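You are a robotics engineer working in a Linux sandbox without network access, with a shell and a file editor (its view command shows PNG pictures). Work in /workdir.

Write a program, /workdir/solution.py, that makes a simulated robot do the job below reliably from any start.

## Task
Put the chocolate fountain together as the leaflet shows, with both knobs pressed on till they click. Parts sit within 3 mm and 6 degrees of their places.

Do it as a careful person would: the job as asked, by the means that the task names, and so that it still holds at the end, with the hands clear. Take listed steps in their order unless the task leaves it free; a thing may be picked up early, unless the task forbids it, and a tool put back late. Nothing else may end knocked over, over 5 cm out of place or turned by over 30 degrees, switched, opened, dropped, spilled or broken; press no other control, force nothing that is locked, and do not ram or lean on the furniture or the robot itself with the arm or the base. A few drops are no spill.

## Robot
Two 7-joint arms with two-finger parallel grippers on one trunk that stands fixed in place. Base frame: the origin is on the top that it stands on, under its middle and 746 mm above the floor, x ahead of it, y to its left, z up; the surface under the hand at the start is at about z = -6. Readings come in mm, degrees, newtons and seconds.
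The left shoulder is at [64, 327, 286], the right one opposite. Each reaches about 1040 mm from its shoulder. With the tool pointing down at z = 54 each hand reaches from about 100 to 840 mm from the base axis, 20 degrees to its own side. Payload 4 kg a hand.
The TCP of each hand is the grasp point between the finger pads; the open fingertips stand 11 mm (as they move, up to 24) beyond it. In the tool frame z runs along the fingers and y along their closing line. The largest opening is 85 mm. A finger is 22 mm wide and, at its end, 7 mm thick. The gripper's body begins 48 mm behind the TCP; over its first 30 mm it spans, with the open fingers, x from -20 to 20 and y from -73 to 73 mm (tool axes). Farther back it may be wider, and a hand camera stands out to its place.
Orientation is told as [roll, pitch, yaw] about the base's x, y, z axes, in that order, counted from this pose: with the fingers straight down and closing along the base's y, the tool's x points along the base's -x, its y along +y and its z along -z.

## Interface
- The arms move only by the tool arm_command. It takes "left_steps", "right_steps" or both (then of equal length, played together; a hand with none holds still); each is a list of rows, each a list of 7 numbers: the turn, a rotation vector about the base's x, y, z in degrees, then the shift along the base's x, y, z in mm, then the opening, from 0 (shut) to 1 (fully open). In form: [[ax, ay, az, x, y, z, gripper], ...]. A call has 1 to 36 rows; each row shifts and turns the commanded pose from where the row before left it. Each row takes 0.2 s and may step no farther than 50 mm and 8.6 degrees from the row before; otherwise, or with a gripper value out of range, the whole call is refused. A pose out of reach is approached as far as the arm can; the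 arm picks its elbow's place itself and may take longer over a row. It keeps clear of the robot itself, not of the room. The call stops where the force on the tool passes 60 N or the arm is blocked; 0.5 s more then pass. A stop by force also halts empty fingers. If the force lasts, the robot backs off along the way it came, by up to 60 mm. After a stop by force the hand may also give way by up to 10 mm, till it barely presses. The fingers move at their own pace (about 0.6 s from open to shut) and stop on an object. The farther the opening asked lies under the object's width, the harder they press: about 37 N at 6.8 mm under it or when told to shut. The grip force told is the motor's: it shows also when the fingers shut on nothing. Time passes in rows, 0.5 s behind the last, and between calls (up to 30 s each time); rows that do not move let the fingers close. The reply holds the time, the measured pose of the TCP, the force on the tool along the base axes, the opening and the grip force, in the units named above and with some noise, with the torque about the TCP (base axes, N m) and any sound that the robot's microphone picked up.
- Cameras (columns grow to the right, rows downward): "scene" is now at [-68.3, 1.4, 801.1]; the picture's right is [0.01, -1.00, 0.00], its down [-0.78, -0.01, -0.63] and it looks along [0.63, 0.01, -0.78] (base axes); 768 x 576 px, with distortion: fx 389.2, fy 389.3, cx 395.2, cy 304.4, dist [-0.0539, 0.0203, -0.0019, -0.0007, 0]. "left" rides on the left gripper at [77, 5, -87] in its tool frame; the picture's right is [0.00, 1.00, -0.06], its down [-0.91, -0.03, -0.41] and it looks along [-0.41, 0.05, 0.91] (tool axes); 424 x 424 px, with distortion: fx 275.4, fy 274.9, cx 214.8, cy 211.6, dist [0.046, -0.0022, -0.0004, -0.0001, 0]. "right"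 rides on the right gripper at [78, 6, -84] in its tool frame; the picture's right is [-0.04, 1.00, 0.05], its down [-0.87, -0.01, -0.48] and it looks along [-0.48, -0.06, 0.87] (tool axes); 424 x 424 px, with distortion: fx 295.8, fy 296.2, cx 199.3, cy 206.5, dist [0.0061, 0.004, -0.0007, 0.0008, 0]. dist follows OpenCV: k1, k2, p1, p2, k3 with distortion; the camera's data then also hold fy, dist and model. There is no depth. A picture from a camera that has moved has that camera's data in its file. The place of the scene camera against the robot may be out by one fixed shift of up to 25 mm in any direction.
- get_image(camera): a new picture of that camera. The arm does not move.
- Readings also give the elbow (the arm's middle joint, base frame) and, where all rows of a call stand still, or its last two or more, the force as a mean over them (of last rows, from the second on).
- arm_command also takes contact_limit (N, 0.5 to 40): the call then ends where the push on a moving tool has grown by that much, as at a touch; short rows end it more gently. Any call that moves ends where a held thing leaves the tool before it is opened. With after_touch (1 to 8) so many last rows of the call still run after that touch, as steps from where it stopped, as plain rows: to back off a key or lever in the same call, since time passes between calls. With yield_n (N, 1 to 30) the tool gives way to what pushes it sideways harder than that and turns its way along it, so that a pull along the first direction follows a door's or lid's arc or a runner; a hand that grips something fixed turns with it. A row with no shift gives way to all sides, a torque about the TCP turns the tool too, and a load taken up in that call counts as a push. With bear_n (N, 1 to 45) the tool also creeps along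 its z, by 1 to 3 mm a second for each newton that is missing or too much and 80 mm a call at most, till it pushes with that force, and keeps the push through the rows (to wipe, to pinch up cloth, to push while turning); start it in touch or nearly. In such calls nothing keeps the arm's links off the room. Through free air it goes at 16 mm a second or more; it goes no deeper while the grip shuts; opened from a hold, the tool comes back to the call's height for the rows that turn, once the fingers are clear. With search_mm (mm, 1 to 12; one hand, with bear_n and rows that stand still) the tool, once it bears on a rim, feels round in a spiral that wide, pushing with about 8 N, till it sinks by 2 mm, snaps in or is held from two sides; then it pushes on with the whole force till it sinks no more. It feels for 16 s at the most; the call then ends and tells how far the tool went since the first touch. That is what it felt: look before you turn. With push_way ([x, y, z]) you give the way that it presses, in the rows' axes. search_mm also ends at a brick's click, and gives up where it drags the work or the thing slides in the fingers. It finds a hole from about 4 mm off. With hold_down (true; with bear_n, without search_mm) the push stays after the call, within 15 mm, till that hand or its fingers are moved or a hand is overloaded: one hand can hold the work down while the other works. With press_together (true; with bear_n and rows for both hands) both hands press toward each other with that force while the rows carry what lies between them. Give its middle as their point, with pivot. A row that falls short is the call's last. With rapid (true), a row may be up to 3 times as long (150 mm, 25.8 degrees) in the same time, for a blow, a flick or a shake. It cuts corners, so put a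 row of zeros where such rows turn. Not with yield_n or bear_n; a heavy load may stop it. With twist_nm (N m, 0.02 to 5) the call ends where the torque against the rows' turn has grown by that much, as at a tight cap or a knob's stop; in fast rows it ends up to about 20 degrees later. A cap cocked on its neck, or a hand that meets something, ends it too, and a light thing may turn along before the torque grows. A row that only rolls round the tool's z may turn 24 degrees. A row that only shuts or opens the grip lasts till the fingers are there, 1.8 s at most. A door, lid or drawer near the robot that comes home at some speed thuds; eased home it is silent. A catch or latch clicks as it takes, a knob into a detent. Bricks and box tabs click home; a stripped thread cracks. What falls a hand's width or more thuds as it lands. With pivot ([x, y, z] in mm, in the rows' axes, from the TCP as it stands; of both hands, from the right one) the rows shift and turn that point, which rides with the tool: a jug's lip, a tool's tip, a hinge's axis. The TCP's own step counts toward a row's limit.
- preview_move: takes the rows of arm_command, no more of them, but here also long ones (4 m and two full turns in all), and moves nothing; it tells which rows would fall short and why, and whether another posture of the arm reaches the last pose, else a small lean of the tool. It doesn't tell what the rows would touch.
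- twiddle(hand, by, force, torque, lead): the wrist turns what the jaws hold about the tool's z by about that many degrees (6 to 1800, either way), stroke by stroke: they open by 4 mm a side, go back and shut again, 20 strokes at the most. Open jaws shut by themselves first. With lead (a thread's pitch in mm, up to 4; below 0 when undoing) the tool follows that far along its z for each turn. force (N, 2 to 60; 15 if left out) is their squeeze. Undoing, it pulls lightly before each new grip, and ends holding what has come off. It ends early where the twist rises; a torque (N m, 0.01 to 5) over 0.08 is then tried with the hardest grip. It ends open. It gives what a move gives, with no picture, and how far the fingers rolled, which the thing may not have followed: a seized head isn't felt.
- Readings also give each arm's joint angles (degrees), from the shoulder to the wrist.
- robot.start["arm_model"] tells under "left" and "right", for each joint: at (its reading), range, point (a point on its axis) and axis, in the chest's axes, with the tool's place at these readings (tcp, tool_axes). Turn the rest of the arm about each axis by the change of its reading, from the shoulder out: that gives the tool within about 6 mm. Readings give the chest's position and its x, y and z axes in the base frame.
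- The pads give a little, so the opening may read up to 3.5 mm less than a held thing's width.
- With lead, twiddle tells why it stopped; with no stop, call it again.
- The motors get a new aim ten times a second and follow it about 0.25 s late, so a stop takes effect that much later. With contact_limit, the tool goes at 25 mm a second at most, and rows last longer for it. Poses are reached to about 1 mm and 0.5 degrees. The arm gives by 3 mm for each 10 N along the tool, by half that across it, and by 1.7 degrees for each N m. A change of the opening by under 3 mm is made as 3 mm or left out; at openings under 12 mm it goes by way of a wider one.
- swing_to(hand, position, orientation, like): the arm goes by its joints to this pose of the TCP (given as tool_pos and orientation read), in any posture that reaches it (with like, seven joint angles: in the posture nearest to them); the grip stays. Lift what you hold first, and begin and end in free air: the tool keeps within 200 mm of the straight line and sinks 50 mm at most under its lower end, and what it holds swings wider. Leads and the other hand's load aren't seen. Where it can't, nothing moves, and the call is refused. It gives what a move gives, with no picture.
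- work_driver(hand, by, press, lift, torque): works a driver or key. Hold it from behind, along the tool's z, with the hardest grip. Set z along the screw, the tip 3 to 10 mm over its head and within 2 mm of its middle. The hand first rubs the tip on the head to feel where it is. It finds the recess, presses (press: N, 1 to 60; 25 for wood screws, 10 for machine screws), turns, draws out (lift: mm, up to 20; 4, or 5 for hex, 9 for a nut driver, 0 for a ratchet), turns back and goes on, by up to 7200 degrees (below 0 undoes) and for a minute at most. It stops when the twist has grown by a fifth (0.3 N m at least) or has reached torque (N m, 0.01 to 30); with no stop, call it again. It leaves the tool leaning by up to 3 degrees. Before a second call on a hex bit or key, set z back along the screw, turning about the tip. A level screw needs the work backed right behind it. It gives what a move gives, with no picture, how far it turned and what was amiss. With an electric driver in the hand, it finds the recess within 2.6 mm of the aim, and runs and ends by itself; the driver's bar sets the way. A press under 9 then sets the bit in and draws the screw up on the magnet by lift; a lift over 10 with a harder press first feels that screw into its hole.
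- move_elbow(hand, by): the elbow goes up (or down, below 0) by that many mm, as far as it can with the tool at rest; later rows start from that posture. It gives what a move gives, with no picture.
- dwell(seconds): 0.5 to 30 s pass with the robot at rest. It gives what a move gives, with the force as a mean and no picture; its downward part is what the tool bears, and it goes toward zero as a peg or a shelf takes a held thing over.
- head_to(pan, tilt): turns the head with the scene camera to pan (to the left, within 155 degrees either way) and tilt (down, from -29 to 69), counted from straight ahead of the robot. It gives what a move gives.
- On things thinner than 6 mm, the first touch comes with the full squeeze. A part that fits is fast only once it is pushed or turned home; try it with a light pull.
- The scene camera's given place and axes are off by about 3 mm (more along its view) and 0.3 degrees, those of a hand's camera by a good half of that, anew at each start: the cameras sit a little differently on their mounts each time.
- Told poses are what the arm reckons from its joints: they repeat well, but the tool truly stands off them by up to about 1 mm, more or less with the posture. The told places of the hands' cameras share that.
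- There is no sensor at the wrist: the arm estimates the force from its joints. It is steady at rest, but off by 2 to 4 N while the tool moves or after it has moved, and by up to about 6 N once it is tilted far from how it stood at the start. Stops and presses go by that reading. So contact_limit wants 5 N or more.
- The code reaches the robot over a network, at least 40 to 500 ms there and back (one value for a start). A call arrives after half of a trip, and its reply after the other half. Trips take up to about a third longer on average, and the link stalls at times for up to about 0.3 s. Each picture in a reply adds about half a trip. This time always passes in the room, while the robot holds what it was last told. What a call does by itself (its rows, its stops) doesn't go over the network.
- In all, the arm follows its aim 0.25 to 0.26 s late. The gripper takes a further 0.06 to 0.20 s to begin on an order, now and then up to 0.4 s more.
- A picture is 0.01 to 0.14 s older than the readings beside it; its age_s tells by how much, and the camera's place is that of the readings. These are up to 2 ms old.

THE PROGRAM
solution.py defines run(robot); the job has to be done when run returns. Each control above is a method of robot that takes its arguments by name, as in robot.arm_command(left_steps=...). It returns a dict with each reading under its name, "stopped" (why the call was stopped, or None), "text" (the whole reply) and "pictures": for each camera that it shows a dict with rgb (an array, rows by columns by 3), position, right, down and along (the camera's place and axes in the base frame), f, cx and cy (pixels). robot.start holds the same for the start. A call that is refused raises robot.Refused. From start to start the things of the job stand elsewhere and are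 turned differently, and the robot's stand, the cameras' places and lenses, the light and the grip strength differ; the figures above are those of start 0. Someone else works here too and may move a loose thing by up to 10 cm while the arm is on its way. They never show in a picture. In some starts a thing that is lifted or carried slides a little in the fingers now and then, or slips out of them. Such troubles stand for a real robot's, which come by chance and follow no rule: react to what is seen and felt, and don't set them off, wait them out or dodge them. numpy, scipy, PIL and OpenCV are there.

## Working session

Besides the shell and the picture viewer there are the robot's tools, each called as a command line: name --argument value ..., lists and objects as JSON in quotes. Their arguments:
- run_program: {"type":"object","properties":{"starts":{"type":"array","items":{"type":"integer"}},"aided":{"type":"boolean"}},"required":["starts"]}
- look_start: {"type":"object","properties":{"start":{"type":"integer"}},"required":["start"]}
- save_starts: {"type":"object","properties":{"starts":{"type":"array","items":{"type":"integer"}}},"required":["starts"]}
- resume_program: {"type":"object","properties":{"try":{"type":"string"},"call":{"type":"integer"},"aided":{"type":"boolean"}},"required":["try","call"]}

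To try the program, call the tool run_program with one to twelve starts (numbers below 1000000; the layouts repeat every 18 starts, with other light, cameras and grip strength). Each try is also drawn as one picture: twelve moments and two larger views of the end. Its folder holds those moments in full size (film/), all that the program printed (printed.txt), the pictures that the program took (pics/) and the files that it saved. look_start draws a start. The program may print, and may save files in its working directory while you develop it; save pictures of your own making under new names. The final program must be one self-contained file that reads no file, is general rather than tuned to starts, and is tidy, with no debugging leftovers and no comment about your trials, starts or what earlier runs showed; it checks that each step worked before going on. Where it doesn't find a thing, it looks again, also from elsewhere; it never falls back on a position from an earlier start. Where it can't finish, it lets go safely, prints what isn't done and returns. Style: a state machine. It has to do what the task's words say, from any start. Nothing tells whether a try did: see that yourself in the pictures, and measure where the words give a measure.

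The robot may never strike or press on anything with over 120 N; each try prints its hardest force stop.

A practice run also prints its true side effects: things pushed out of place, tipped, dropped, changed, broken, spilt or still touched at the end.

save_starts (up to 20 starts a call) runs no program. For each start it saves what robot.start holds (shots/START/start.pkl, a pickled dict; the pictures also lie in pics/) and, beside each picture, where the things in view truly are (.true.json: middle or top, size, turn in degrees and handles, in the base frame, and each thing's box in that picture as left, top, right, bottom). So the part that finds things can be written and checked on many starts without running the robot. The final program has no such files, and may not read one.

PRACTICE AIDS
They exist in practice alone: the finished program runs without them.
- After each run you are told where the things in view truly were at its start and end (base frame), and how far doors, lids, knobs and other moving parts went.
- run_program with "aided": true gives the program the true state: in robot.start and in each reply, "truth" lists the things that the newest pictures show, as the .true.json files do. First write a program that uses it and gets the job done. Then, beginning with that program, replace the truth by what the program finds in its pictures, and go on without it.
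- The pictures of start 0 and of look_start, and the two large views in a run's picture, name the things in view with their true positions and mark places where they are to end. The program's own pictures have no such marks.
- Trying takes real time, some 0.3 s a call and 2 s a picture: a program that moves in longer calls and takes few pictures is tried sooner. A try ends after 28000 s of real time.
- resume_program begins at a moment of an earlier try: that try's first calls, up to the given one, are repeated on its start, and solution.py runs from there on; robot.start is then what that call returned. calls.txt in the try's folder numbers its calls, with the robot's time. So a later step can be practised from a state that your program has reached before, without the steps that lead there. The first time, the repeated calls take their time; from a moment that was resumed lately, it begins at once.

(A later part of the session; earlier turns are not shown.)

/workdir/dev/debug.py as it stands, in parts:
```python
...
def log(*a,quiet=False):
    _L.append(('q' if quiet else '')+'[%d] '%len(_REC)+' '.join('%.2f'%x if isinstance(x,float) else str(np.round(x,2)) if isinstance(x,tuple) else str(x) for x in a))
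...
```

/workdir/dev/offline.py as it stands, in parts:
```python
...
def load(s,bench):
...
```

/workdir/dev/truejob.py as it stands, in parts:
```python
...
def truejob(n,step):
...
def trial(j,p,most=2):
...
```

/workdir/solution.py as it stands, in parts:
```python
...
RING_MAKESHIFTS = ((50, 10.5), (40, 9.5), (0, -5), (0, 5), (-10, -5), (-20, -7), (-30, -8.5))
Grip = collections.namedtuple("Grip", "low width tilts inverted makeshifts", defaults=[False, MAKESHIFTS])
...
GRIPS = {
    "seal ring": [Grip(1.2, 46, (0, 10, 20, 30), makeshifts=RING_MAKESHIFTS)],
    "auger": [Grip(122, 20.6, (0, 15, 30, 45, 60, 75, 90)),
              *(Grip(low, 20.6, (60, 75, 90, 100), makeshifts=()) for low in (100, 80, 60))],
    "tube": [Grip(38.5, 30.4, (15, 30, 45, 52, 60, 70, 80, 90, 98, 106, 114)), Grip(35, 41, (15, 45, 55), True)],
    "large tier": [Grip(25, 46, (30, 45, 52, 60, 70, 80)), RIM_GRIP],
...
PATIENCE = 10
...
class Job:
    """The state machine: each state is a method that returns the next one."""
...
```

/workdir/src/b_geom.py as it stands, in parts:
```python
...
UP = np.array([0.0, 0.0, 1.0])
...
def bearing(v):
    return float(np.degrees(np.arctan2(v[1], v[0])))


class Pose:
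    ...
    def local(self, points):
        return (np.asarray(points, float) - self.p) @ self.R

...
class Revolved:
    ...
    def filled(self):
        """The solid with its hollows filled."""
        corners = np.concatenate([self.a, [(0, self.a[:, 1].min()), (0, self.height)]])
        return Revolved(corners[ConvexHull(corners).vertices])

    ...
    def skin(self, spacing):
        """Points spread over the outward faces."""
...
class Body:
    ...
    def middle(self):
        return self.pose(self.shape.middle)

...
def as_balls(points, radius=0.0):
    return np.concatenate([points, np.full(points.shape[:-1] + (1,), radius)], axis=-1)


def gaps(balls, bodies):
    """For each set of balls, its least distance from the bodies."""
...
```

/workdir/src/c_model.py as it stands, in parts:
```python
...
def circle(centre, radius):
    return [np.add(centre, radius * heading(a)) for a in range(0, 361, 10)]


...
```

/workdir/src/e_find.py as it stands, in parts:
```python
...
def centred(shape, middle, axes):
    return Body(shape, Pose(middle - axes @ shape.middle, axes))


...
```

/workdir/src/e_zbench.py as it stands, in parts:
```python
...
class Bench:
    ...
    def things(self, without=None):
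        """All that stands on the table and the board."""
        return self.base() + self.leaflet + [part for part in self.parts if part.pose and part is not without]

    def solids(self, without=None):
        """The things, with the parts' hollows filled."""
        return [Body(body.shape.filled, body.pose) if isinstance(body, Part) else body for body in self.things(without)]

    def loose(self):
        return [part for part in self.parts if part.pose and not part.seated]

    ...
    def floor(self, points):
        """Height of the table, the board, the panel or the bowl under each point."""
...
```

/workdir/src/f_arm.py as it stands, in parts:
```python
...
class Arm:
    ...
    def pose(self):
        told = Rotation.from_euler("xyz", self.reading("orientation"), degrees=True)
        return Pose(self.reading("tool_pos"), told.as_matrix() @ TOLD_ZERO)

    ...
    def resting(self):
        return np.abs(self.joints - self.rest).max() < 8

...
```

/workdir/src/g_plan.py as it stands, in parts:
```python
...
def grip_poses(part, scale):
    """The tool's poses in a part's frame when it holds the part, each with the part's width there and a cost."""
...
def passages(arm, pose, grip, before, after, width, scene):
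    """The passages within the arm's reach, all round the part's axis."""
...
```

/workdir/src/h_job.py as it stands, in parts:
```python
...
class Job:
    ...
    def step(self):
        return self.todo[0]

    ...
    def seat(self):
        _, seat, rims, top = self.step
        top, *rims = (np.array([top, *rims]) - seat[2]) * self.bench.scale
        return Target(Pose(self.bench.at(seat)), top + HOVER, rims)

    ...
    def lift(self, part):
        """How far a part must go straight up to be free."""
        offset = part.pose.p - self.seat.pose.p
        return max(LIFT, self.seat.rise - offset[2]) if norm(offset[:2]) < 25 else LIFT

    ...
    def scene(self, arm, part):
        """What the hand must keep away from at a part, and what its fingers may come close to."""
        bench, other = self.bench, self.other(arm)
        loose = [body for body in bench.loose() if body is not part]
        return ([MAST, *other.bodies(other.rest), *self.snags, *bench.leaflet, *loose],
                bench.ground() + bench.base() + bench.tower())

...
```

resume_program --try "032_start119" --call 505

```text
start 119: the program ran to its end; ended at 1619 s after 162 calls; force stops 0; side effects: none; picture: runs/034_start119/film.png
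truly, at the start (base frame, mm): seal ring middle [451.0, 208.0, 11.0]; auger middle [488.0, 126.0, 86.0], turned 6.0 degrees; tower tube middle [723.0, -2.0, 41.0], turned 161.0 degrees; large fountain tier middle [532.0, -303.0, 30.0], turned 174.0 degrees; tower tube middle [622.0, 180.0, 41.0], turned 94.0 degrees; medium fountain tier middle [608.0, -418.0, 30.0], turned 54.0 degrees; tower tube middle [733.0, 271.0, 41.0], turned -31.0 degrees; small fountain tier middle [752.0, -255.0, 25.0], turned 15.0 degrees; fountain crown middle [479.0, -419.0, 24.0], turned -88.0 degrees; heat knob middle [506.0, 305.0, 20.0], turned -88.0 degrees; motor knob middle [715.0, -181.0, 20.0], turned 148.0 degrees; chocolate fountain leaflet middle [305.0, -140.0, 135.0], turned 90.0 degrees; chocolate fountain base middle [575.0, -48.0, 55.0], turned 89.0 degrees; fountain work board middle [594.0, -74.0, 12.0], turned 89.0 degrees
truly, at the end (base frame, mm): large fountain tier middle [575.0, -83.0, 108.0], turned 174.0 degrees; tower tube middle [575.0, -83.0, 207.0], turned 74.0 degrees; medium fountain tier middle [575.0, -84.0, 160.0], turned 104.0 degrees; small fountain tier middle [575.0, -83.0, 211.0], turned 34.0 degrees; fountain crown middle [574.0, -84.0, 242.0], turned -48.0 degrees; heat knob middle [549.0, 50.0, 58.0], turned -118.0 degrees; motor knob middle [606.0, 49.0, 58.0], turned -87.0 degrees; chocolate fountain leaflet middle [305.0, -140.0, 135.0], turned 90.0 degrees
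The fountain is put together, and both knobs have clicked.
```

```bash
cd /workdir; grep -v '^q' runs/034_start119/log.txt | cut -c1-200
```

```text
[13] over motor knob 4 [0.15 0.15 0.05 0.13] [-0.77 -0.71 -1.33] 0.14
[13] SEARCH [573.9  -82.79  11.72] 94.72 cpu 2.45 lost []
[13] == plan motor knob right [ 687. -126.   20.] tilt 14 az -50 cost 0.55 11.61 cpu 7.87 clock 1165.60
[16] look 0.65 [ 0.63 -0.48  0.  ] 0.00 [0.65 0.6 ]
[19] look 0.58 [0.18 0.1  0.  ] 0.00 [0.58 0.53]
[21] look 0.48 [-0.02  0.04 -0.  ] 0.00 [0.48 0.43]
[23] grasp 25.38 25.60 36.7
[24] carry [ 652.21 -164.73   11.72] 0.39
[27] held 1 [0.45 0.4  0.4  0.39 0.38] [ 0.29 -0.3   0.09] [ 0.39  1.95 -0.09]
[30] touch 0.20 -8 [-0.4 -0.8  1.3]
[30] CRAMP [-45   3] [ 652.21 -164.73   11.72]
[30] release 0.20 [-0.4 -0.8  1.3]
[33] SETBACK in release the motor knob had to be set aside
[35] == plan motor knob right [ 653. -165.   20.] tilt 30 az 110 cost 0.32 5.08 cpu 8.15 clock 1227.20
[38] look 0.65 [-0.5   0.18 -0.2 ] 0.19 [0.65 0.6 ]
[41] look 0.58 [-0.22  0.67  0.  ] 0.00 [0.58 0.53]
[43] look 0.40 [ 0.09  0.11 -0.  ] 0.00 [0.4  0.34]
[45] grasp 25.38 24.80 33.5
[46] carry [474.49 -22.34  11.72] 0.41
[50] held 1 [0.46 0.41 0.39 0.4  0.38] [-0.56 -0.32 -0.2 ] [0.09 0.05 0.05]
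[52] touch 63.38 3 [-0.6  0.7 -1.5]
[53] feel -0.91
[53] CRAMP [150   6] [474.49 -22.34  11.72]
[53] release -0.91 [-0.4 -1.7  7.1]
[56] SETBACK in release the motor knob had to be set aside
[58] == plan motor knob left [473. -23.  19.] tilt 6 az 130 cost 2.11 16.44 cpu 15.21 clock 1317.70
[63] look 0.61 [-0.02 -0.12  0.79] 0.40 [0.61 0.56]
[66] look 0.59 [0.15 0.12 0.  ] 0.00 [0.59 0.54]
[68] look 0.53 [ 0.18 -0.07  0.  ] 0.00 [0.53 0.48]
[70] grasp 25.38 25.20 37.9
[72] carry [660.91   0.36  11.72] 1.90
[76] held 1 [0.5  0.42 0.42 0.46 0.39] [-0.2   0.65 -0.65] [ 0.23  1.3  -0.02]
[79] touch 0.42 -8 [0.7 0.8 0.4]
[79] CRAMP [45 10] [660.91   0.36  11.72]
[79] release 0.42 [0.7 0.8 0.4]
[82] SETBACK in release the motor knob had to be set aside
[84] == plan motor knob left [661.   0.  21.] tilt 6 az 30 cost 2.41 16.88 cpu 14.79 clock 1403.80
[88] look 0.64 [ 0.1   0.56 -0.59] 0.19 [0.64 0.59]
[91] look 0.60 [ 0.04 -0.35  0.  ] 0.00 [0.6  0.55]
[93] look 0.55 [-0.08  0.37  0.  ] 0.00 [0.55 0.5 ]
[95] grasp 25.38 25.20 38.1
[97] carry [ 474.48 -137.22   11.72] 1.31
[101] held 1 [0.42 0.33 0.38 0.32 0.31] [ 0.28  0.33 -0.43] [-0.61  3.12  0.07]
[104] touch 1.06 -8 [-0.1 -1.2  0. ]
[104] CRAMP [-150    3] [ 474.48 -137.22   11.72]
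[104] release 1.06 [-0.1 -1.2  0. ]
[107] SETBACK in release the motor knob had to be set aside
[109] == plan motor knob left [ 475. -138.   21.] tilt 30 az 40 cost 0.27 5.03 cpu 6.42 clock 1477.80
[113] look 0.69 [-0.19 -0.3  -1.06] 0.19 [0.69 0.64]
[116] look 0.62 [-0.23 -0.06 -0.  ] 0.00 [0.62 0.57]
[118] look 0.46 [-0.07 -0.71 -0.  ] 0.00 [0.46 0.41]
[120] grasp 25.38 25.60 35.5
[122] carry [605.03  49.14  50.55] 0.38
[122] edge out 10
[132] held 2 [0.52 0.38 0.28 0.42 0.44] [0.23 1.08 1.05] [-0.72  0.19 -0.42]
[136] held 2 [0.58 0.53 0.55 0.43 0.52] [ 0.12  0.19 -0.3 ] [-0.16 -0.53 -0.08]
[141] touch 0.94 -8 [1.5 1.3 0.6]
[141] release 0.94 [1.5 1.3 0.6]
[146] over motor knob 2 [0.51 0.51 0.4  0.5 ] [-0.05 -1.33  1.93] 0.39
[154] press 14 [ 0.17  0.06 -0.24] [-4.5  3.9 13.7]
[155] press 19 [ 0.17  0.06 -0.34] [-6.3  5.  18.3]
[156] press 24 [ 0.27  0.06 -0.44] [-8.6  6.1 24.2]
[157] press 29 [ 0.37 -0.04 -0.54] [-10.3   7.   28.7]
[158]    HEARD snap
[158] press 34 [ 0.57 -0.24 -1.84] [-12.7   8.2  34.6]
[162] REPORT [] 1618.70
```

View /workdir/runs/034_start119/film.png

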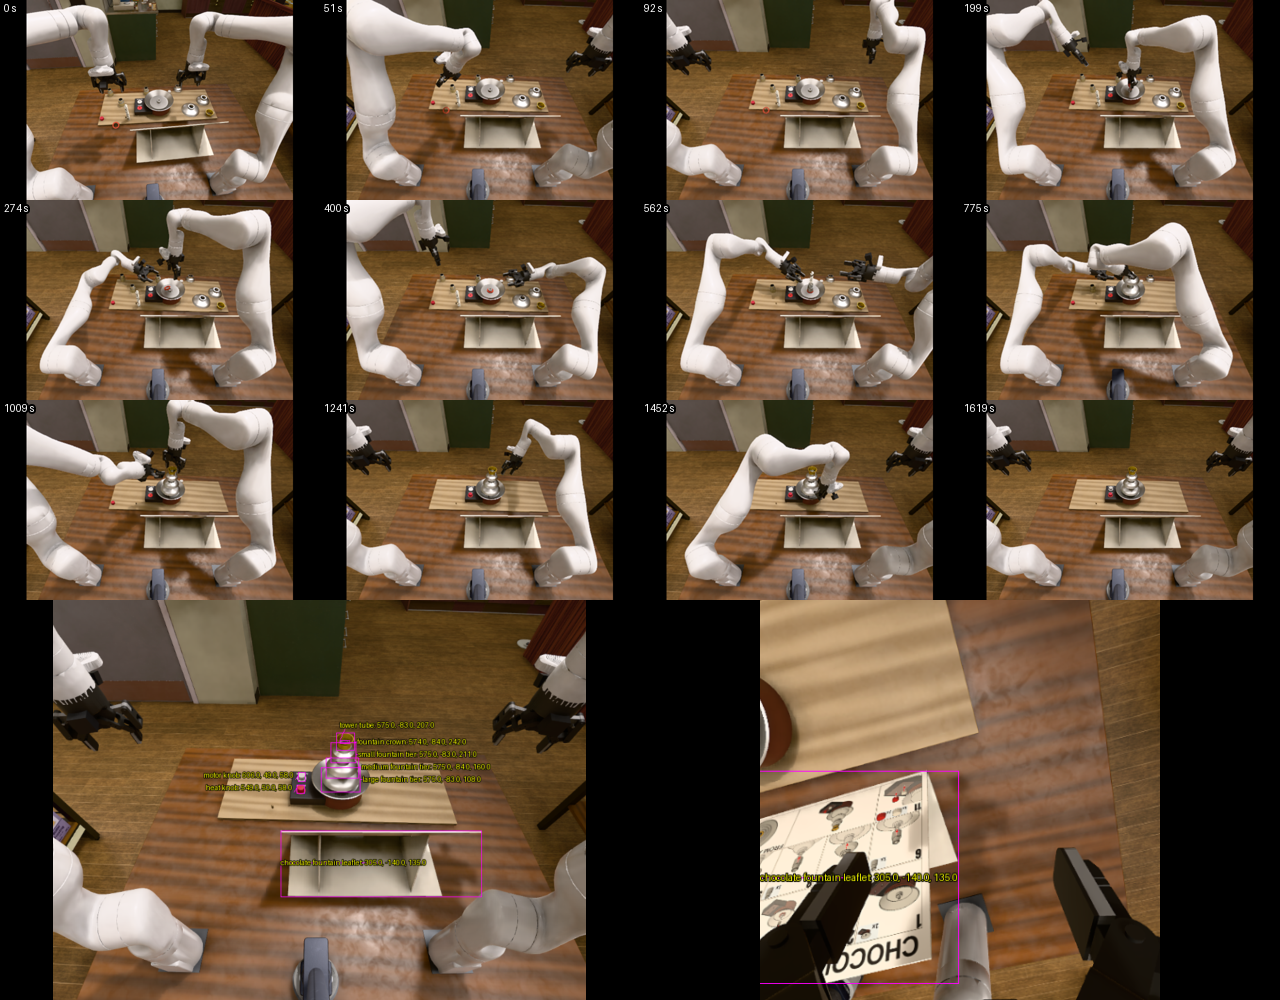

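```bash
cd /workdir && python3 - <<'EOF'
import pickle
s,R=pickle.load(open('runs/034_start119/rec.pkl','rb'))
for k,a,r in R[50:53]: print(k,{x:(len(y),y[0]) if isinstance(y,list) else y for x,y in a.items()},'\n',r['text'][:900],'\n')
EOF
cat dev/ringonly.py; cat dev/mini.py
```

```text
arm_command {'right_steps': (1, [-0.04336897181525129, 0.10542501852483196, -0.06755180445952508, 0.49064757134715364, -0.6871790220444041, 0.10162592949239979, 0.18099011016538444]), 'contact_limit': 6} 
 clock: 1279.3
left_tool_pos: [400.0, 440.1, 390.2]
left_orientation: [-0.2, 10.0, -165.3]
left_contact_force: [1.0, 0.9, 0.2]
left_moment: [0.03, 0.13, 0.08]
left_gripper_width: 85.3
left_finger_force: 0.0
left_joint angles: [-13.8, -1.6, 4.6, 93.6, -0.3, 77.9, 3.7]
left_elbow: [48.0, 333.0, 706.0]
right_tool_pos: [472.4, -20.8, 144.8]
right_orientation: [0.5, 30.0, 140.3]
right_contact_force: [-0.2, -0.3, -0.1]
right_moment: [-0.36, 0.0, 0.0]
right_gripper_width: 24.8
right_finger_force: 33.9
right_joint angles: [54.9, 38.8, 1.3, 91.0, 34.9, 58.2, -114.7]
right_elbow: [216.1, -117.0, 614.0]
right joints allow a turn about the tool's z of: [140.0, -310.0]
chest position: [-0.0, -0.1, 285.8]
chest axes: [[1.0, 0.0, 0.0], [0.0, 1.0, 0.0], [0.0, 0.0, 1.0]]
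head pan, tilt: [0.1, 52.0] 

arm_command {'right_steps': (36, [-1.6025913384073217e-16, 2.463266092624102e-17, -1.34406057336028e-16, 0.0, 0.0, -2.690990632032506, 0.18099011016538444]), 'contact_limit': 6} 
 clock: 1283.4
left_tool_pos: [400.0, 440.1, 390.2]
left_orientation: [-0.2, 10.0, -165.3]
left_contact_force: [1.0, 0.8, 0.2]
left_moment: [0.03, 0.14, 0.09]
left_gripper_width: 85.3
left_finger_force: 0.0
left_joint angles: [-13.8, -1.6, 4.6, 93.6, -0.3, 77.9, 3.7]
left_elbow: [48.0, 333.0, 706.0]
right_tool_pos: [471.6, -20.2, 107.8]
right_orientation: [0.2, 30.1, 140.2]
right_contact_force: [-0.6, 0.7, -1.5]
right_moment: [-0.46, 0.14, -0.19]
right_gripper_width: 24.8
right_finger_force: 33.5
right_joint angles: [55.9, 42.0, 2.6, 93.0, 36.2, 53.5, -118.0]
right_elbow: [222.9, -99.9, 598.0]
right joints allow a turn about the tool's z of: [140.0, -310.0]
chest position: [-0.0, -0.1, 285.8]
chest axes: [[1.0, 0.0, 0.0], [0.0, 1.0, 0.0], [0.0, 0.0, 1.0]]
head pan, tilt: [0.1, 52.0]
stopped in row 16 (right hand): the force on the tool changed by as much as was asked; the commanded pose n 

arm_command {'right_steps': (5, [0.0, 0.0, 0.0, 0.0, 0.0, 0.0, 0.18099011016538444]), 'bear_n': 8, 'search_mm': 2.5, 'push_way': (3, 0)} 
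 clock: 1304.7
left_tool_pos: [399.9, 440.1, 390.2]
left_orientation: [-0.2, 10.0, -165.3]
left_contact_force: [1.1, 0.8, 0.2]
left_mean force: [1.04, 0.81, 0.23]
left_moment: [0.03, 0.16, 0.08]
left_gripper_width: 85.3
left_finger_force: 0.1
left_joint angles: [-13.8, -1.6, 4.6, 93.6, -0.3, 77.9, 3.7]
left_elbow: [48.0, 333.0, 706.0]
right_tool_pos: [471.1, -21.3, 43.5]
right_orientation: [0.1, 30.3, 139.8]
right_contact_force: [-0.4, -1.7, 7.1]
right_mean force: [-0.49, -0.02, 6.02]
right_moment: [-0.64, 0.06, -0.22]
right_gripper_width: 24.8
right_finger_force: 33.4
right_joint angles: [58.7, 48.7, 7.0, 94.9, 36.4, 45.3, -122.2]
right_elbow: [229.2, -62.1, 563.0]
right joints allow a turn about the tool's z of: [130.0, -320.0]
the right tool went since the first touch: [-1.8, 0.0, -0.6]
chest position: [-0.0, -0.1, 285.8]
chest axes: [[1.0, 0.0, 0.0001], [0.0, 1.0, 0.0], [-0.0001, 0.0, 


_adv=Job.advance
def _a(self):
    _adv(self); return self.report
Job.advance=_a
import numpy as np, cv2, pickle
from scipy.spatial.transform import Rotation as Rot
R0=np.diag([-1.,1,-1])
def Rm(rpy): return Rot.from_euler('xyz',rpy,degrees=True).as_matrix()@R0
class B:
    def __init__(s,robot):
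        s.robot=robot; s.r=robot.start; s.g={'left':1.,'right':1.}; s.shots=[]
    def pose(s,h): return np.array(s.r[h+'_tool_pos']),Rm(s.r[h+'_orientation'])
    def go(s,h,p,rpy=None,g=None,step=40,**kw):
        p0,Ra=s.pose(h); Rb=Ra if rpy is None else Rm(rpy)
        if g is not None: s.g[h]=g/85
        rv=Rot.from_matrix(Rb@Ra.T).as_rotvec(degrees=True); d=np.array(p if p is not None else p0)-p0
        n=int(max(1,np.ceil(np.linalg.norm(rv)/8),np.ceil(np.linalg.norm(d)/step)))
        s.r=s.robot.arm_command(**{h+'_steps':[[*map(float,rv/n),*map(float,d/n),s.g[h]]]*n},**kw)
        s.say(h,(p,rpy,g,kw))
    def say(s,h,tag=''):
        r=s.r
        ex={k:v for k,v in r.items() if k not in s.robot.start and 'allow a turn' not in k}
        print(tag,'->',r['clock'],r[h+'_tool_pos'],r[h+'_orientation'],'F',r[h+'_contact_force'],'w',r[h+'_gripper_width'],r[h+'_finger_force'],'q',r[h+'_joint angles'],r['stopped'] or '',ex or '')
    def pic(s,c,n):
        r=s.robot.get_image(camera=c); p=dict(r['pictures'][c]); p['name']=n; p['cam']=c; p['truth']=r.get('truth')
        p['state']={k:v for k,v in s.r.items() if k not in('pictures','text','truth')}
        s.shots.append(p); return p
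    def save(s): pickle.dump(s.shots,open('shots.pkl','wb'))
```

```bash
cd /workdir && python3 - <<'EOF'
import pickle
K={round(pickle.load(open(f'/workdir/shots/{n}/start.pkl','rb'))['pictures']['scene']['f'],3):k for k,n in enumerate([104,122,98,99,100,102,108,110])}
print(K)
open('/tmp/force.py','w').write(f'''

_K={K!r}; _sv=Job.survey
def survey(self):
    k=_K[round(self.link.robot.start['pictures']['scene']['f'],3)]; m=(*RING_MAKESHIFTS,RING_MAKESHIFTS[1])[k]; log('FORCED',m)
    GRIPS['seal ring']=[Grip(1.2,46,(),False,(m,))]
    return _sv(self)
Job.survey=survey; PATIENCE=3
''')
EOF
cat src/*.py dev/debug.py dev/ringonly.py /tmp/force.py > solution.py
```

```text
{307.9: 0, 361.2: 1, 333.5: 2, 313.2: 3, 386.3: 4, 410.9: 5, 405.4: 6, 430.1: 7}
```

run_program --starts '[104,122,98,99,100,102,108,110]' --aided true

```text
start 104: the program ran to its end; ended at 304 s after 125 calls; force stops 0; side effects: none; picture: runs/035_start104/film.png
truly, at the start (base frame, mm): seal ring middle [780.0, 9.0, 7.0]; auger middle [566.0, 162.0, 81.0], turned 139.0 degrees; tower tube middle [678.0, -105.0, 34.0], turned 178.0 degrees; large fountain tier middle [343.0, -154.0, 23.0], turned -35.0 degrees; tower tube middle [702.0, 306.0, 34.0], turned 35.0 degrees; medium fountain tier middle [347.0, -414.0, 23.0], turned -160.0 degrees; tower tube middle [730.0, 235.0, 34.0], turned -14.0 degrees; small fountain tier middle [577.0, -275.0, 19.0], turned -106.0 degrees; fountain crown middle [428.0, -295.0, 18.0], turned 62.0 degrees; heat knob middle [822.0, 140.0, 13.0], turned 124.0 degrees; motor knob middle [545.0, 170.0, 13.0], turned 19.0 degrees; chocolate fountain leaflet middle [341.0, 165.0, 128.0], turned 58.0 degrees; chocolate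 fountain base middle [532.0, -37.0, 49.0], turned 52.0 degrees; fountain work board middle [531.0, -70.0, 6.0], turned 52.0 degrees
truly, at the end (base frame, mm): seal ring middle [263.0, -285.0, 8.0]; auger middle [566.0, 162.0, 81.0], turned 139.0 degrees; tower tube middle [678.0, -105.0, 34.0], turned 178.0 degrees; large fountain tier middle [343.0, -154.0, 23.0], turned -35.0 degrees; tower tube middle [702.0, 306.0, 34.0], turned 35.0 degrees; medium fountain tier middle [347.0, -414.0, 23.0], turned -160.0 degrees; tower tube middle [730.0, 235.0, 34.0], turned -14.0 degrees; small fountain tier middle [577.0, -275.0, 19.0], turned -106.0 degrees; fountain crown middle [428.0, -295.0, 18.0], turned 62.0 degrees; heat knob middle [822.0, 140.0, 13.0], turned 124.0 degrees; motor knob middle [545.0, 170.0, 13.0], turned 19.0 degrees; chocolate fountain leaflet middle [341.0, 165.0, 128.0], turned 58.0 degrees
Not done: seal ring, auger, tube, large tier, tube, medium tier, tube, small tier, crown, heat knob, motor knob (the seal ring had to be set aside).

start 122: the program ran to its end; ended at 226 s after 87 calls; force stops 0; side effects: none; picture: runs/035_start122/film.png
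truly, at the start (base frame, mm): seal ring middle [780.0, 9.0, 7.0]; auger middle [566.0, 162.0, 81.0], turned 139.0 degrees; tower tube middle [679.0, -105.0, 34.0], turned 178.0 degrees; large fountain tier middle [343.0, -154.0, 23.0], turned -35.0 degrees; tower tube middle [702.0, 306.0, 34.0], turned 36.0 degrees; medium fountain tier middle [347.0, -414.0, 23.0], turned -160.0 degrees; tower tube middle [730.0, 236.0, 34.0], turned -14.0 degrees; small fountain tier middle [577.0, -275.0, 19.0], turned -106.0 degrees; fountain crown middle [428.0, -295.0, 18.0], turned 62.0 degrees; heat knob middle [822.0, 140.0, 13.0], turned 124.0 degrees; motor knob middle [545.0, 171.0, 13.0], turned 19.0 degrees; chocolate fountain leaflet middle [341.0, 165.0, 128.0], turned 58.0 degrees; chocolate fountain base middle [532.0, -37.0, 49.0], turned 52.0 degrees; fountain work board middle [531.0, -69.0, 6.0], turned 52.0 degrees
truly, at the end (base frame, mm): seal ring middle [511.0, -64.0, 66.0]; auger middle [566.0, 162.0, 81.0], turned 139.0 degrees; tower tube middle [679.0, -105.0, 34.0], turned 178.0 degrees; large fountain tier middle [343.0, -154.0, 23.0], turned -35.0 degrees; medium fountain tier middle [347.0, -414.0, 23.0], turned -160.0 degrees; small fountain tier middle [577.0, -275.0, 19.0], turned -106.0 degrees; fountain crown middle [428.0, -295.0, 18.0], turned 62.0 degrees; motor knob middle [545.0, 171.0, 13.0], turned 19.0 degrees; chocolate fountain base middle [532.0, -37.0, 49.0], turned 52.0 degrees; fountain work board middle [531.0, -69.0, 6.0], turned 52.0 degrees; chocolate fountain leaflet middle [341.0, 165.0, 128.0], turned 58.0 degrees
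Not done: auger, tube, large tier, tube, medium tier, tube, small tier, crown, heat knob, motor knob (None).

start 98: the program ran to its end; ended at 345 s after 126 calls; force stops 0; side effects: none; picture: runs/035_start98/film.png
truly, at the start (base frame, mm): seal ring middle [605.0, 397.0, 16.0]; auger middle [422.0, 257.0, 89.0], turned 70.0 degrees; tower tube middle [515.0, 277.0, 42.0], turned -77.0 degrees; large fountain tier middle [520.0, -178.0, 31.0], turned 105.0 degrees; tower tube middle [546.0, 333.0, 42.0], turned 83.0 degrees; medium fountain tier middle [710.0, -277.0, 31.0], turned 134.0 degrees; tower tube middle [408.0, 322.0, 42.0], turned -30.0 degrees; small fountain tier middle [682.0, -125.0, 31.0], turned 18.0 degrees; fountain crown middle [430.0, -330.0, 26.0], turned -177.0 degrees; heat knob middle [658.0, 100.0, 21.0], turned 99.0 degrees; motor knob middle [412.0, 393.0, 21.0], turned 101.0 degrees; chocolate fountain leaflet middle [254.0, -29.0, 130.0], turned 87.0 degrees; chocolate fountain base middle [531.0, 59.0, 57.0], turned 93.0 degrees; fountain work board middle [552.0, 34.0, 13.0], turned 93.0 degrees
truly, at the end (base frame, mm): seal ring middle [535.0, 25.0, 74.0]; auger middle [422.0, 257.0, 89.0], turned 70.0 degrees; tower tube middle [515.0, 277.0, 42.0], turned -77.0 degrees; large fountain tier middle [520.0, -178.0, 31.0], turned 105.0 degrees; tower tube middle [546.0, 333.0, 42.0], turned 83.0 degrees; medium fountain tier middle [710.0, -277.0, 31.0], turned 134.0 degrees; tower tube middle [408.0, 322.0, 42.0], turned -30.0 degrees; small fountain tier middle [682.0, -125.0, 31.0], turned 18.0 degrees; fountain crown middle [430.0, -330.0, 26.0], turned -177.0 degrees; heat knob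 middle [658.0, 100.0, 21.0], turned 99.0 degrees; motor knob middle [412.0, 393.0, 21.0], turned 101.0 degrees; chocolate fountain base middle [531.0, 59.0, 57.0], turned 93.0 degrees; fountain work board middle [552.0, 34.0, 13.0], turned 93.0 degrees; chocolate fountain leaflet middle [254.0, -29.0, 130.0], turned 87.0 degrees
Not done: auger, tube, large tier, tube, medium tier, tube, small tier, crown, heat knob, motor knob (the seal ring is not where it was).

start 99: the program ran to its end; ended at 210 s after 84 calls; force stops 0; side effects: none; picture: runs/035_start99/film.png
truly, at the start (base frame, mm): seal ring middle [634.0, 400.0, 15.0]; auger middle [470.0, 228.0, 89.0], turned 89.0 degrees; tower tube middle [674.0, 280.0, 42.0], turned -82.0 degrees; large fountain tier middle [427.0, -233.0, 30.0], turned 31.0 degrees; tower tube middle [717.0, 391.0, 42.0], turned 92.0 degrees; medium fountain tier middle [597.0, -372.0, 30.0], turned 128.0 degrees; tower tube middle [690.0, 72.0, 42.0], turned 65.0 degrees; small fountain tier middle [660.0, -232.0, 30.0], turned -32.0 degrees; fountain crown middle [557.0, -161.0, 25.0], turned -39.0 degrees; heat knob middle [573.0, 338.0, 20.0], turned 24.0 degrees; motor knob middle [598.0, 296.0, 20.0], turned -48.0 degrees; chocolate fountain leaflet middle [239.0, -35.0, 124.0], turned 87.0 degrees; chocolate fountain base middle [528.0, 41.0, 57.0], turned 83.0 degrees; fountain work board middle [544.0, 12.0, 13.0], turned 83.0 degrees
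truly, at the end (base frame, mm): seal ring middle [525.0, 6.0, 74.0]; auger middle [470.0, 228.0, 89.0], turned 89.0 degrees; tower tube middle [674.0, 280.0, 42.0], turned -82.0 degrees; large fountain tier middle [427.0, -233.0, 30.0], turned 31.0 degrees; tower tube middle [717.0, 391.0, 42.0], turned 92.0 degrees; tower tube middle [690.0, 72.0, 42.0], turned 65.0 degrees; small fountain tier middle [660.0, -232.0, 30.0], turned -32.0 degrees; fountain crown middle [557.0, -161.0, 25.0], turned -39.0 degrees; heat knob middle [573.0, 338.0, 20.0], turned 24.0 degrees; motor knob middle [598.0, 296.0, 20.0], turned -48.0 degrees; chocolate fountain base middle [528.0, 41.0, 57.0], turned 83.0 degrees; fountain work board middle [544.0, 12.0, 13.0], turned 83.0 degrees; chocolate fountain leaflet middle [239.0, -35.0, 124.0], turned 87.0 degrees
Not done: auger, tube, large tier, tube, medium tier, tube, small tier, crown, heat knob, motor knob (None).

start 100: the program ran to its end; ended at 215 s after 82 calls; force stops 0; side effects: none; picture: runs/035_start100/film.png
truly, at the start (base frame, mm): seal ring middle [553.0, 242.0, 13.0]; auger middle [445.0, 132.0, 85.0], turned 150.0 degrees; tower tube middle [448.0, 226.0, 39.0], turned 55.0 degrees; large fountain tier middle [472.0, -315.0, 28.0], turned 112.0 degrees; tower tube middle [612.0, 144.0, 39.0], turned -70.0 degrees; medium fountain tier middle [610.0, -486.0, 28.0], turned 54.0 degrees; tower tube middle [669.0, 187.0, 39.0], turned -63.0 degrees; small fountain tier middle [666.0, -305.0, 28.0], turned 152.0 degrees; fountain crown middle [410.0, -473.0, 22.0], turned 28.0 degrees; heat knob middle [697.0, 262.0, 18.0], turned -98.0 degrees; motor knob middle [645.0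, 270.0, 18.0], turned -98.0 degrees; chocolate fountain base middle [533.0, -82.0, 53.0], turned 87.0 degrees; chocolate fountain leaflet middle [271.0, -182.0, 126.0], turned 85.0 degrees; fountain work board middle [551.0, -109.0, 10.0], turned 87.0 degrees
truly, at the end (base frame, mm): seal ring middle [531.0, -117.0, 70.0]; auger middle [445.0, 132.0, 85.0], turned 150.0 degrees; tower tube middle [448.0, 226.0, 39.0], turned 55.0 degrees; large fountain tier middle [472.0, -315.0, 28.0], turned 112.0 degrees; tower tube middle [612.0, 144.0, 39.0], turned -70.0 degrees; medium fountain tier middle [610.0, -486.0, 28.0], turned 54.0 degrees; tower tube middle [669.0, 187.0, 39.0], turned -63.0 degrees; small fountain tier middle [666.0, -305.0, 28.0], turned 152.0 degrees; fountain crown middle [410.0, -473.0, 22.0], turned 28.0 degrees; heat knob middle [697.0, 262.0, 18.0], turned -98.0 degrees; motor knob middle [645.0, 270.0, 18.0], turned -98.0 degrees; chocolate fountain base middle [533.0, -82.0, 53.0], turned 87.0 degrees; fountain work board middle [551.0, -109.0, 10.0], turned 87.0 degrees; chocolate fountain leaflet middle [271.0, -182.0, 126.0], turned 85.0 degrees
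Not done: auger, tube, large tier, tube, medium tier, tube, small tier, crown, heat knob, motor knob (None).

start 102: the program ran to its end; ended at 216 s after 87 calls; force stops 0; side effects: none; picture: runs/035_start102/film.png
truly, at the start (base frame, mm): seal ring middle [519.0, 320.0, 12.0]; auger middle [542.0, 190.0, 83.0], turned 50.0 degrees; tower tube middle [836.0, 317.0, 14.0], turned -89.0 degrees; large fountain tier middle [536.0, -228.0, 27.0], turned -6.0 degrees; tower tube middle [661.0, 291.0, 38.0], turned 37.0 degrees; medium fountain tier middle [575.0, -440.0, 27.0], turned 177.0 degrees; tower tube middle [596.0, 202.0, 38.0], turned -105.0 degrees; small fountain tier middle [708.0, -250.0, 27.0], turned -119.0 degrees; fountain crown middle [448.0, -388.0, 21.0], turned 16.0 degrees; heat knob middle [748.0, 267.0, 17.0], turned 94.0 degrees; motor knob middle [744.0, 88.0, 17.0], turned 86.0 degrees; chocolate fountain leaflet middle [313.0, 58.0, 127.0], turned 99.0 degrees; chocolate fountain base middle [592.0, -26.0, 52.0], turned 85.0 degrees; fountain work board middle [609.0, -54.0, 10.0], turned 85.0 degrees
truly, at the end (base frame, mm): seal ring middle [589.0, -61.0, 69.0]; auger middle [542.0, 190.0, 83.0], turned 50.0 degrees; tower tube middle [836.0, 317.0, 14.0], turned -89.0 degrees; large fountain tier middle [536.0, -228.0, 27.0], turned -6.0 degrees; tower tube middle [661.0, 291.0, 38.0], turned 37.0 degrees; medium fountain tier middle [575.0, -440.0, 27.0], turned 177.0 degrees; tower tube middle [596.0, 202.0, 38.0], turned -105.0 degrees; small fountain tier middle [708.0, -250.0, 27.0], turned -119.0 degrees; fountain crown middle [448.0, -388.0, 21.0], turned 16.0 degrees; heat knob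 middle [748.0, 267.0, 17.0], turned 94.0 degrees; motor knob middle [744.0, 88.0, 17.0], turned 86.0 degrees; chocolate fountain base middle [592.0, -26.0, 52.0], turned 85.0 degrees; fountain work board middle [609.0, -54.0, 10.0], turned 85.0 degrees; chocolate fountain leaflet middle [313.0, 58.0, 127.0], turned 99.0 degrees
Not done: auger, tube, large tier, tube, medium tier, tube, small tier, crown, heat knob, motor knob (None).

start 108: the program ran to its end; ended at 225 s after 80 calls; force stops 0; side effects: none; picture: runs/035_start108/film.png
truly, at the start (base frame, mm): seal ring middle [382.0, 368.0, 11.0]; auger middle [397.0, 221.0, 84.0], turned -156.0 degrees; tower tube middle [710.0, 238.0, 13.0], turned 91.0 degrees; large fountain tier middle [469.0, -183.0, 26.0], turned -5.0 degrees; tower tube middle [621.0, 152.0, 38.0], turned -125.0 degrees; medium fountain tier middle [644.0, -343.0, 26.0], turned 8.0 degrees; tower tube middle [562.0, 247.0, 38.0], turned 163.0 degrees; small fountain tier middle [668.0, -207.0, 26.0], turned -100.0 degrees; fountain crown middle [445.0, -362.0, 20.0], turned -30.0 degrees; heat knob middle [649.0, -20.0, 16.0], turned 80.0 degrees; motor knob middle [474.0, 351.0, 16.0], turned -122.0 degrees; chocolate fountain base middle [509.0, 41.0, 52.0], turned 96.0 degrees; chocolate fountain leaflet middle [238.0, 35.0, 131.0], turned 95.0 degrees; fountain work board middle [531.0, 16.0, 8.0], turned 96.0 degrees
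truly, at the end (base frame, mm): seal ring middle [514.0, 5.0, 69.0]; auger middle [397.0, 221.0, 84.0], turned -156.0 degrees; tower tube middle [710.0, 238.0, 13.0], turned 91.0 degrees; large fountain tier middle [469.0, -183.0, 26.0], turned -5.0 degrees; tower tube middle [621.0, 152.0, 38.0], turned -125.0 degrees; medium fountain tier middle [644.0, -343.0, 26.0], turned 8.0 degrees; tower tube middle [562.0, 247.0, 38.0], turned 163.0 degrees; small fountain tier middle [668.0, -207.0, 26.0], turned -100.0 degrees; fountain crown middle [445.0, -362.0, 20.0], turned -30.0 degrees; heat knob middle [649.0, -20.0, 16.0], turned 80.0 degrees; motor knob middle [474.0, 351.0, 16.0], turned -122.0 degrees; chocolate fountain base middle [509.0, 41.0, 52.0], turned 96.0 degrees; fountain work board middle [531.0, 16.0, 8.0], turned 96.0 degrees; chocolate fountain leaflet middle [238.0, 35.0, 131.0], turned 95.0 degrees
Not done: auger, tube, large tier, tube, medium tier, tube, small tier, crown, heat knob, motor knob (None).

start 110: the program ran to its end; ended at 222 s after 86 calls; force stops 0; side effects: none; picture: runs/035_start110/film.png
truly, at the start (base frame, mm): seal ring middle [683.0, 378.0, 9.0]; auger middle [431.0, 199.0, 84.0], turned -170.0 degrees; tower tube middle [690.0, 97.0, 36.0], turned -100.0 degrees; large fountain tier middle [473.0, -247.0, 25.0], turned -52.0 degrees; tower tube middle [428.0, 345.0, 36.0], turned 89.0 degrees; medium fountain tier middle [650.0, -342.0, 25.0], turned -122.0 degrees; tower tube middle [596.0, 250.0, 36.0], turned -177.0 degrees; small fountain tier middle [721.0, -205.0, 20.0], turned -153.0 degrees; fountain crown middle [432.0, -407.0, 19.0], turned 99.0 degrees; heat knob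 middle [491.0, 316.0, 15.0], turned -28.0 degrees; motor knob middle [612.0, 395.0, 15.0], turned -133.0 degrees; chocolate fountain leaflet middle [257.0, -18.0, 125.0], turned 86.0 degrees; chocolate fountain base middle [529.0, 12.0, 51.0], turned 90.0 degrees; fountain work board middle [549.0, -15.0, 7.0], turned 90.0 degrees
truly, at the end (base frame, mm): seal ring middle [531.0, -25.0, 69.0]; auger middle [431.0, 199.0, 84.0], turned -170.0 degrees; tower tube middle [690.0, 97.0, 36.0], turned -100.0 degrees; large fountain tier middle [473.0, -247.0, 25.0], turned -52.0 degrees; tower tube middle [428.0, 345.0, 36.0], turned 89.0 degrees; medium fountain tier middle [650.0, -342.0, 25.0], turned -122.0 degrees; tower tube middle [596.0, 250.0, 36.0], turned -177.0 degrees; fountain crown middle [432.0, -407.0, 19.0], turned 99.0 degrees; motor knob middle [612.0, 395.0, 15.0], turned -133.0 degrees; chocolate fountain base middle [529.0, 12.0, 51.0], turned 90.0 degrees; fountain work board middle [549.0, -15.0, 7.0], turned 90.0 degrees; chocolate fountain leaflet middle [257.0, -18.0, 125.0], turned 86.0 degrees
Not done: auger, tube, large tier, tube, medium tier, tube, small tier, crown, heat knob, motor knob (None).
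```

```bash
cd /workdir && for s in 104 122 98 99 100 102 108 110; do echo "#### $s"; grep -v '^q' runs/035_start$s/log.txt | grep -v ' look \|SURVEY\|REPORT' | cut -c1-130; done
```

```text
#### 104
[6] FORCED [50.  10.5]
[51] == plan seal ring right [780.  10.   4.] tilt 50 az 72 cost 1.17 15.29 cpu 0.99 clock 124.30
[61] grasp 44.09 33.90 0.2
[62] carry [676.93 144.88   4.46] 1.64
[64] held ring 1.00 -3.50
[67] release 2.83 [-1.6 -0.2  1.9]
[70] SETBACK in release the seal ring had to be set aside
[72] == plan seal ring right [677. 145.  10.] tilt 50 az 100 cost 1.94 16.36 cpu 0.92 clock 196.50
[82] grasp 44.09 32.90 0.1
[83] carry [676.93 144.88   4.46] 2.20
[85] held ring 1.00 -1.25
[88] release 0.50 [-2.1 -0.7 -0.4]
[91] SETBACK in release the seal ring had to be set aside
[93] == plan seal ring right [677. 145.   8.] tilt 50 az 100 cost 1.88 17.87 cpu 0.95 clock 235.10
[106] grasp 44.09 34.30 0.6
[107] carry [ 262.87 -285.27    4.46] 1.66
[112] held ring 1.00 -0.25
[115] release 1.89 [-1.9 -1.2  1.4]
[118] SETBACK in release the seal ring had to be set aside
#### 122
[6] FORCED [40.   9.5]
[42] REFUSED swing_to it found no way there; nothing moved
[44] REFUSED swing_to it found no way there; nothing moved
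[46] REFUSED swing_to it found no way there; nothing moved
[48] REFUSED swing_to it found no way there; nothing moved
[52] == plan seal ring right [779.  11.   5.] tilt 40 az -22 cost 0.22 13.52 cpu 0.13 clock 134.00
[62] grasp 44.05 33.90 0.4
[63] carry [509.86 -64.24  62.52] 0.47
[70] held ring 1.00 -1.25
[74] held ring 1.00 0.50
[82] release 2.27 [-0.6 -1.3  2.4]
[87] over seal ring 2 [0.76 0.76 0.28 0.76] [1.12 1.17 0.49] 1.17
#### 98
[5] FORCED [ 0 -5]
[51] == plan seal ring left [606. 397.  15.] tilt 0 az 220 cost 0.14 10.64 cpu 0.07 clock 145.00
[61] grasp 44.22 36.00 0.1
[63] carry [614.82 278.11  11.71] 0.29
[65] held ring 1.00 -0.75
[68] release 3.09 [-0.4  1.1  0. ]
[71] SETBACK in release the seal ring had to be set aside
[73] == plan seal ring left [615. 278.  18.] tilt 0 az 140 cost 0.14 10.60 cpu 0.06 clock 228.80
[77] SETBACK in grasp the seal ring is not where it was
[91] over seal ring 4 [ 0.    0.   -0.08 -0.08] [ 0.01  0.26 -0.75] 1.18
[91] SEARCH [533.74  22.86  11.71] 96.14 cpu 3.33 lost []
[91] == plan seal ring left [606. 299.  15.] tilt 0 az -40 cost 0.14 10.62 cpu 0.18 clock 276.80
[101] grasp 44.22 34.00 0.1
[103] carry [533.74  22.86  69.39] 0.24
[109] held ring 1.00 1.50
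[113] held ring 1.00 0.25
[121] release 3.91 [1.3 0.4 3.2]
[126] over seal ring 2 [0.71 0.71 0.21 0.7 ] [1.69 1.45 0.15] 1.54
#### 99
[7] FORCED [0 5]
[50] == plan seal ring left [633. 400.  14.] tilt 0 az 10 cost 0.13 10.61 cpu 0.07 clock 126.40
[59] grasp 45.31 36.00 0.4
[60] carry [523.     4.99  70.33] 0.24
[67] held ring 1.00 0.75
[71] held ring 1.00 0.25
[79] release 2.24 [-0.5  0.5  2.1]
[84] over seal ring 2 [0.72 0.72 0.25 0.67] [1.17 1.74 0.38] 0.25
#### 100
[7] FORCED [-10  -5]
[49] == plan seal ring left [553. 244.  13.] tilt 10 az 140 cost 0.22 11.45 cpu 0.10 clock 130.50
[58] grasp 44.21 33.90 1.4
[59] carry [ 531.72 -117.07   67.7 ] 0.23
[65] held ring 1.00 -1.75
[69] held ring 1.00 -0.25
[77] release 1.55 [ 0.2 -1.7  0.6]
[82] over seal ring 2 [0.71 0.7  0.24 0.71] [0.42 0.36 0.28] 1.29
#### 102
[7] FORCED [-20  -7]
[54] == plan seal ring left [519. 320.  11.] tilt 20 az 70 cost 0.25 11.96 cpu 0.10 clock 134.20
[63] grasp 43.43 32.40 1.5
[64] carry [588.99 -61.94  64.84] 0.29
[70] held ring 1.00 0.25
[74] held ring 1.00 0.25
[82] release 2.01 [1.7 0.4 1.3]
[87] over seal ring 2 [0.68 0.68 0.24 0.68] [0.12 0.71 0.37] 0.38
#### 108
[7] FORCED [-30.   -8.5]
[48] == plan seal ring left [382. 368.  11.] tilt 30 az 60 cost 0.26 12.56 cpu 0.11 clock 140.70
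[57] grasp 44.78 34.70 0.5
[58] carry [512.67   4.73  66.12] 0.40
[63] held ring 1.00 0.00
[67] held ring 1.00 0.67
[75] release 3.44 [-1.4  2.   4.6]
[80] over seal ring 2 [0.73 0.72 0.41 0.73] [1.02 0.   0.61] 0.68
#### 110
[8] FORCED [40.   9.5]
[50] == plan seal ring left [684. 378.   9.] tilt 40 az 100 cost 0.31 12.57 cpu 0.13 clock 133.60
[59] grasp 45.62 35.60 1.3
[60] carry [529.41 -24.6   65.23] 0.51
[69] held ring 1.00 -1.00
[73] held ring 1.00 -0.50
[81] release 3.27 [0.3 0.  6.5]
[86] over seal ring 2 [0.75 0.75 0.29 0.75] [ 1.95 -0.32  0.39] 0.44
```

```bash
cd /workdir && bash dev/clean.sh; cp -r src src_023; cat > dev/fallen.py <<'EOF'
exec(open('/workdir/dev/truejob.py').read())
from multiprocessing import Pool
def case(i):
    rng=np.random.default_rng(i); n=97+i%18; step=int(rng.integers(11)); j=truejob(n,step); b=j.bench
    ps=[p for p in b.loose() if p.kind==j.step.kind]
    if not ps: return None
    p=ps[rng.integers(len(ps))]
    tilt=90 if p.kind=='auger' else 0 if p.kind=='seal ring' else int(rng.choice([0,90,90,90,180] if p.kind=='tube' else [0,90,180] if p.shape.can_lie else [0,0,180]))
    for _ in range(400):
        c=p.pose.p+rng.random()*(j.seat.pose.p-p.pose.p)+rng.normal(0,70,3)
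        fl=b.floor(np.array(circle(c,p.shape.reach*.5)))
        if np.ptp(fl)>1 or b.fountain.local(c)[0]>260*b.scale: continue
        w,m=b.resting(p.shape,c[None],[tilt],10); k=rng.integers(len(w)); body=centred(p.shape,m[k,0],w[k])
        gap=gaps(as_balls(np.r_[body.pose(p.shape.filled.skin(5)),body.middle[None]]),b.solids(p))
        if gap>0: break
    else: return None
    p.pose=body.pose; near=min(b.things(p),key=lambda x:gaps(as_balls(body.pose(p.shape.filled.skin(5))),[x]))
    return j,p,(i,n,p.kind,round(float(gap)),tilt,getattr(near,'kind','leaflet' if near in b.leaflet else type(near.shape).__name__),(b.fountain.local(body.middle)/b.scale).round().tolist(),c[:2].round().tolist(),round(bearing(body.pose.axis)))
def one(i):
    c=case(i)
    if not c: return None
    j,p,info=c; b=j.bench; t0=time.process_time()
    if not any(np.isfinite(P.cost) for g,w,_ in grip_poses(p,b.scale) for a in j.arms for P in passages(a,p.pose,g,backward,lambda _:j.lift(p)*UP,w,j.scene(a,p))): res,pl='nopick',None
    else: res,pl=trial(j,p,99)
    r=(res,*info,round(time.process_time()-t0),pl)
    if res not in('direct','aside','edge') or len(sys.argv)==2: print(r,flush=True)
    return r
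if __name__=='__main__':
  ids=range(int(sys.argv[1]),int(sys.argv[2])) if len(sys.argv)==3 else map(int,sys.argv[1].split(','))
  with Pool(2) as P:
    R=[r for r in P.map(one,ids,1) if r]
  print(sorted(collections.Counter((r[3],r[0]) for r in R).items()))
  print(len(R),','.join(str(r[1]) for r in R if r[0] not in('direct','aside','edge')))
EOF
time python3 dev/fallen.py 0 400
```

```text
unused local outline {'eye'}
2038 lines; triple blanks 0
('nopick', 12, 109, 'tube', 1, 90, 'leaflet', [-175.0, 144.0, 7.0], [382.0, 5.0], 110, 2, None)
('nopick', 15, 112, 'motor knob', 5, 180, 'Block', [83.0, 94.0, 9.0], [674.0, 67.0], 50, 5, None)
('nopick', 22, 101, 'crown', 8, 90, 'leaflet', [-171.0, -333.0, 13.0], [407.0, -396.0], 50, 1, None)
('nopick', 26, 105, 'heat knob', 60, 90, 'Revolved', [-25.0, 450.0, -1.0], [590.0, 400.0], 170, 1, None)
('nopick', 38, 99, 'tube', 38, 90, 'tube', [142.0, -0.0, 20.0], [662.0, -13.0], 80, 2, None)
('nopick', 39, 100, 'motor knob', 11, 90, 'Block', [78.0, 202.0, 13.0], [615.0, 71.0], 140, 2, None)
('nopick', 57, 100, 'seal ring', 2, 0, 'auger', [-82.0, 284.0, 3.0], [467.0, 158.0], 0, 5, None)
('nopick', 59, 102, 'crown', 26, 90, 'Revolved', [122.0, -51.0, 27.0], [699.0, -119.0], 20, 1, None)
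('nopick', 74, 99, 'tube', 22, 90, 'Revolved', [134.0, 21.0, 21.0], [657.0, 8.0], 180, 3, None)
('nopick', 86, 111, 'motor knob', 12, 90, 'Block', [60.0, 207.0, 13.0], [574.0, 178.0], -50, 1, None)
('nopick', 94, 101, 'seal ring', 1, 0, 'auger', [-61.0, 213.0, 3.0], [520.0, 119.0], 0, 5, None)
('nopick', 102, 109, 'tube', 14, 90, 'small tier', [194.0, -2.0, 7.0], [731.0, -155.0], 110, 2, None)
('nopick', 103, 110, 'tube', 8, 90, 'Block', [98.0, 131.0, 21.0], [626.0, 104.0], 110, 2, None)
('nopick', 108, 97, 'seal ring', 7, 0, 'tube', [202.0, 66.0, -11.0], [728.0, 45.0], 0, 2, None)
('nopick', 148, 101, 'auger', 1, 90, 'Block', [129.0, 143.0, 10.0], [699.0, 50.0], -140, 4, None)
('nopick', 151, 104, 'crown', 40, 90, 'leaflet', [-71.0, -132.0, 27.0], [378.0, -123.0], 30, 1, None)
('nopick', 161, 114, 'motor knob', 10, 90, 'Block', [88.0, 193.0, 13.0], [620.0, 161.0], 150, 2, None)
('nopick', 169, 104, 'heat knob', 60, 90, 'Revolved', [51.0, 327.0, 13.0], [741.0, 151.0], 60, 1, None)
('nopick', 178, 113, 'tube', 0, 90, 'heat knob', [34.0, 319.0, 21.0], [600.0, 320.0], -50, 1, None)
Still running in the background as job /tmp/bash_jobs.1000/cdd374cf25bc (pid 14207).
```

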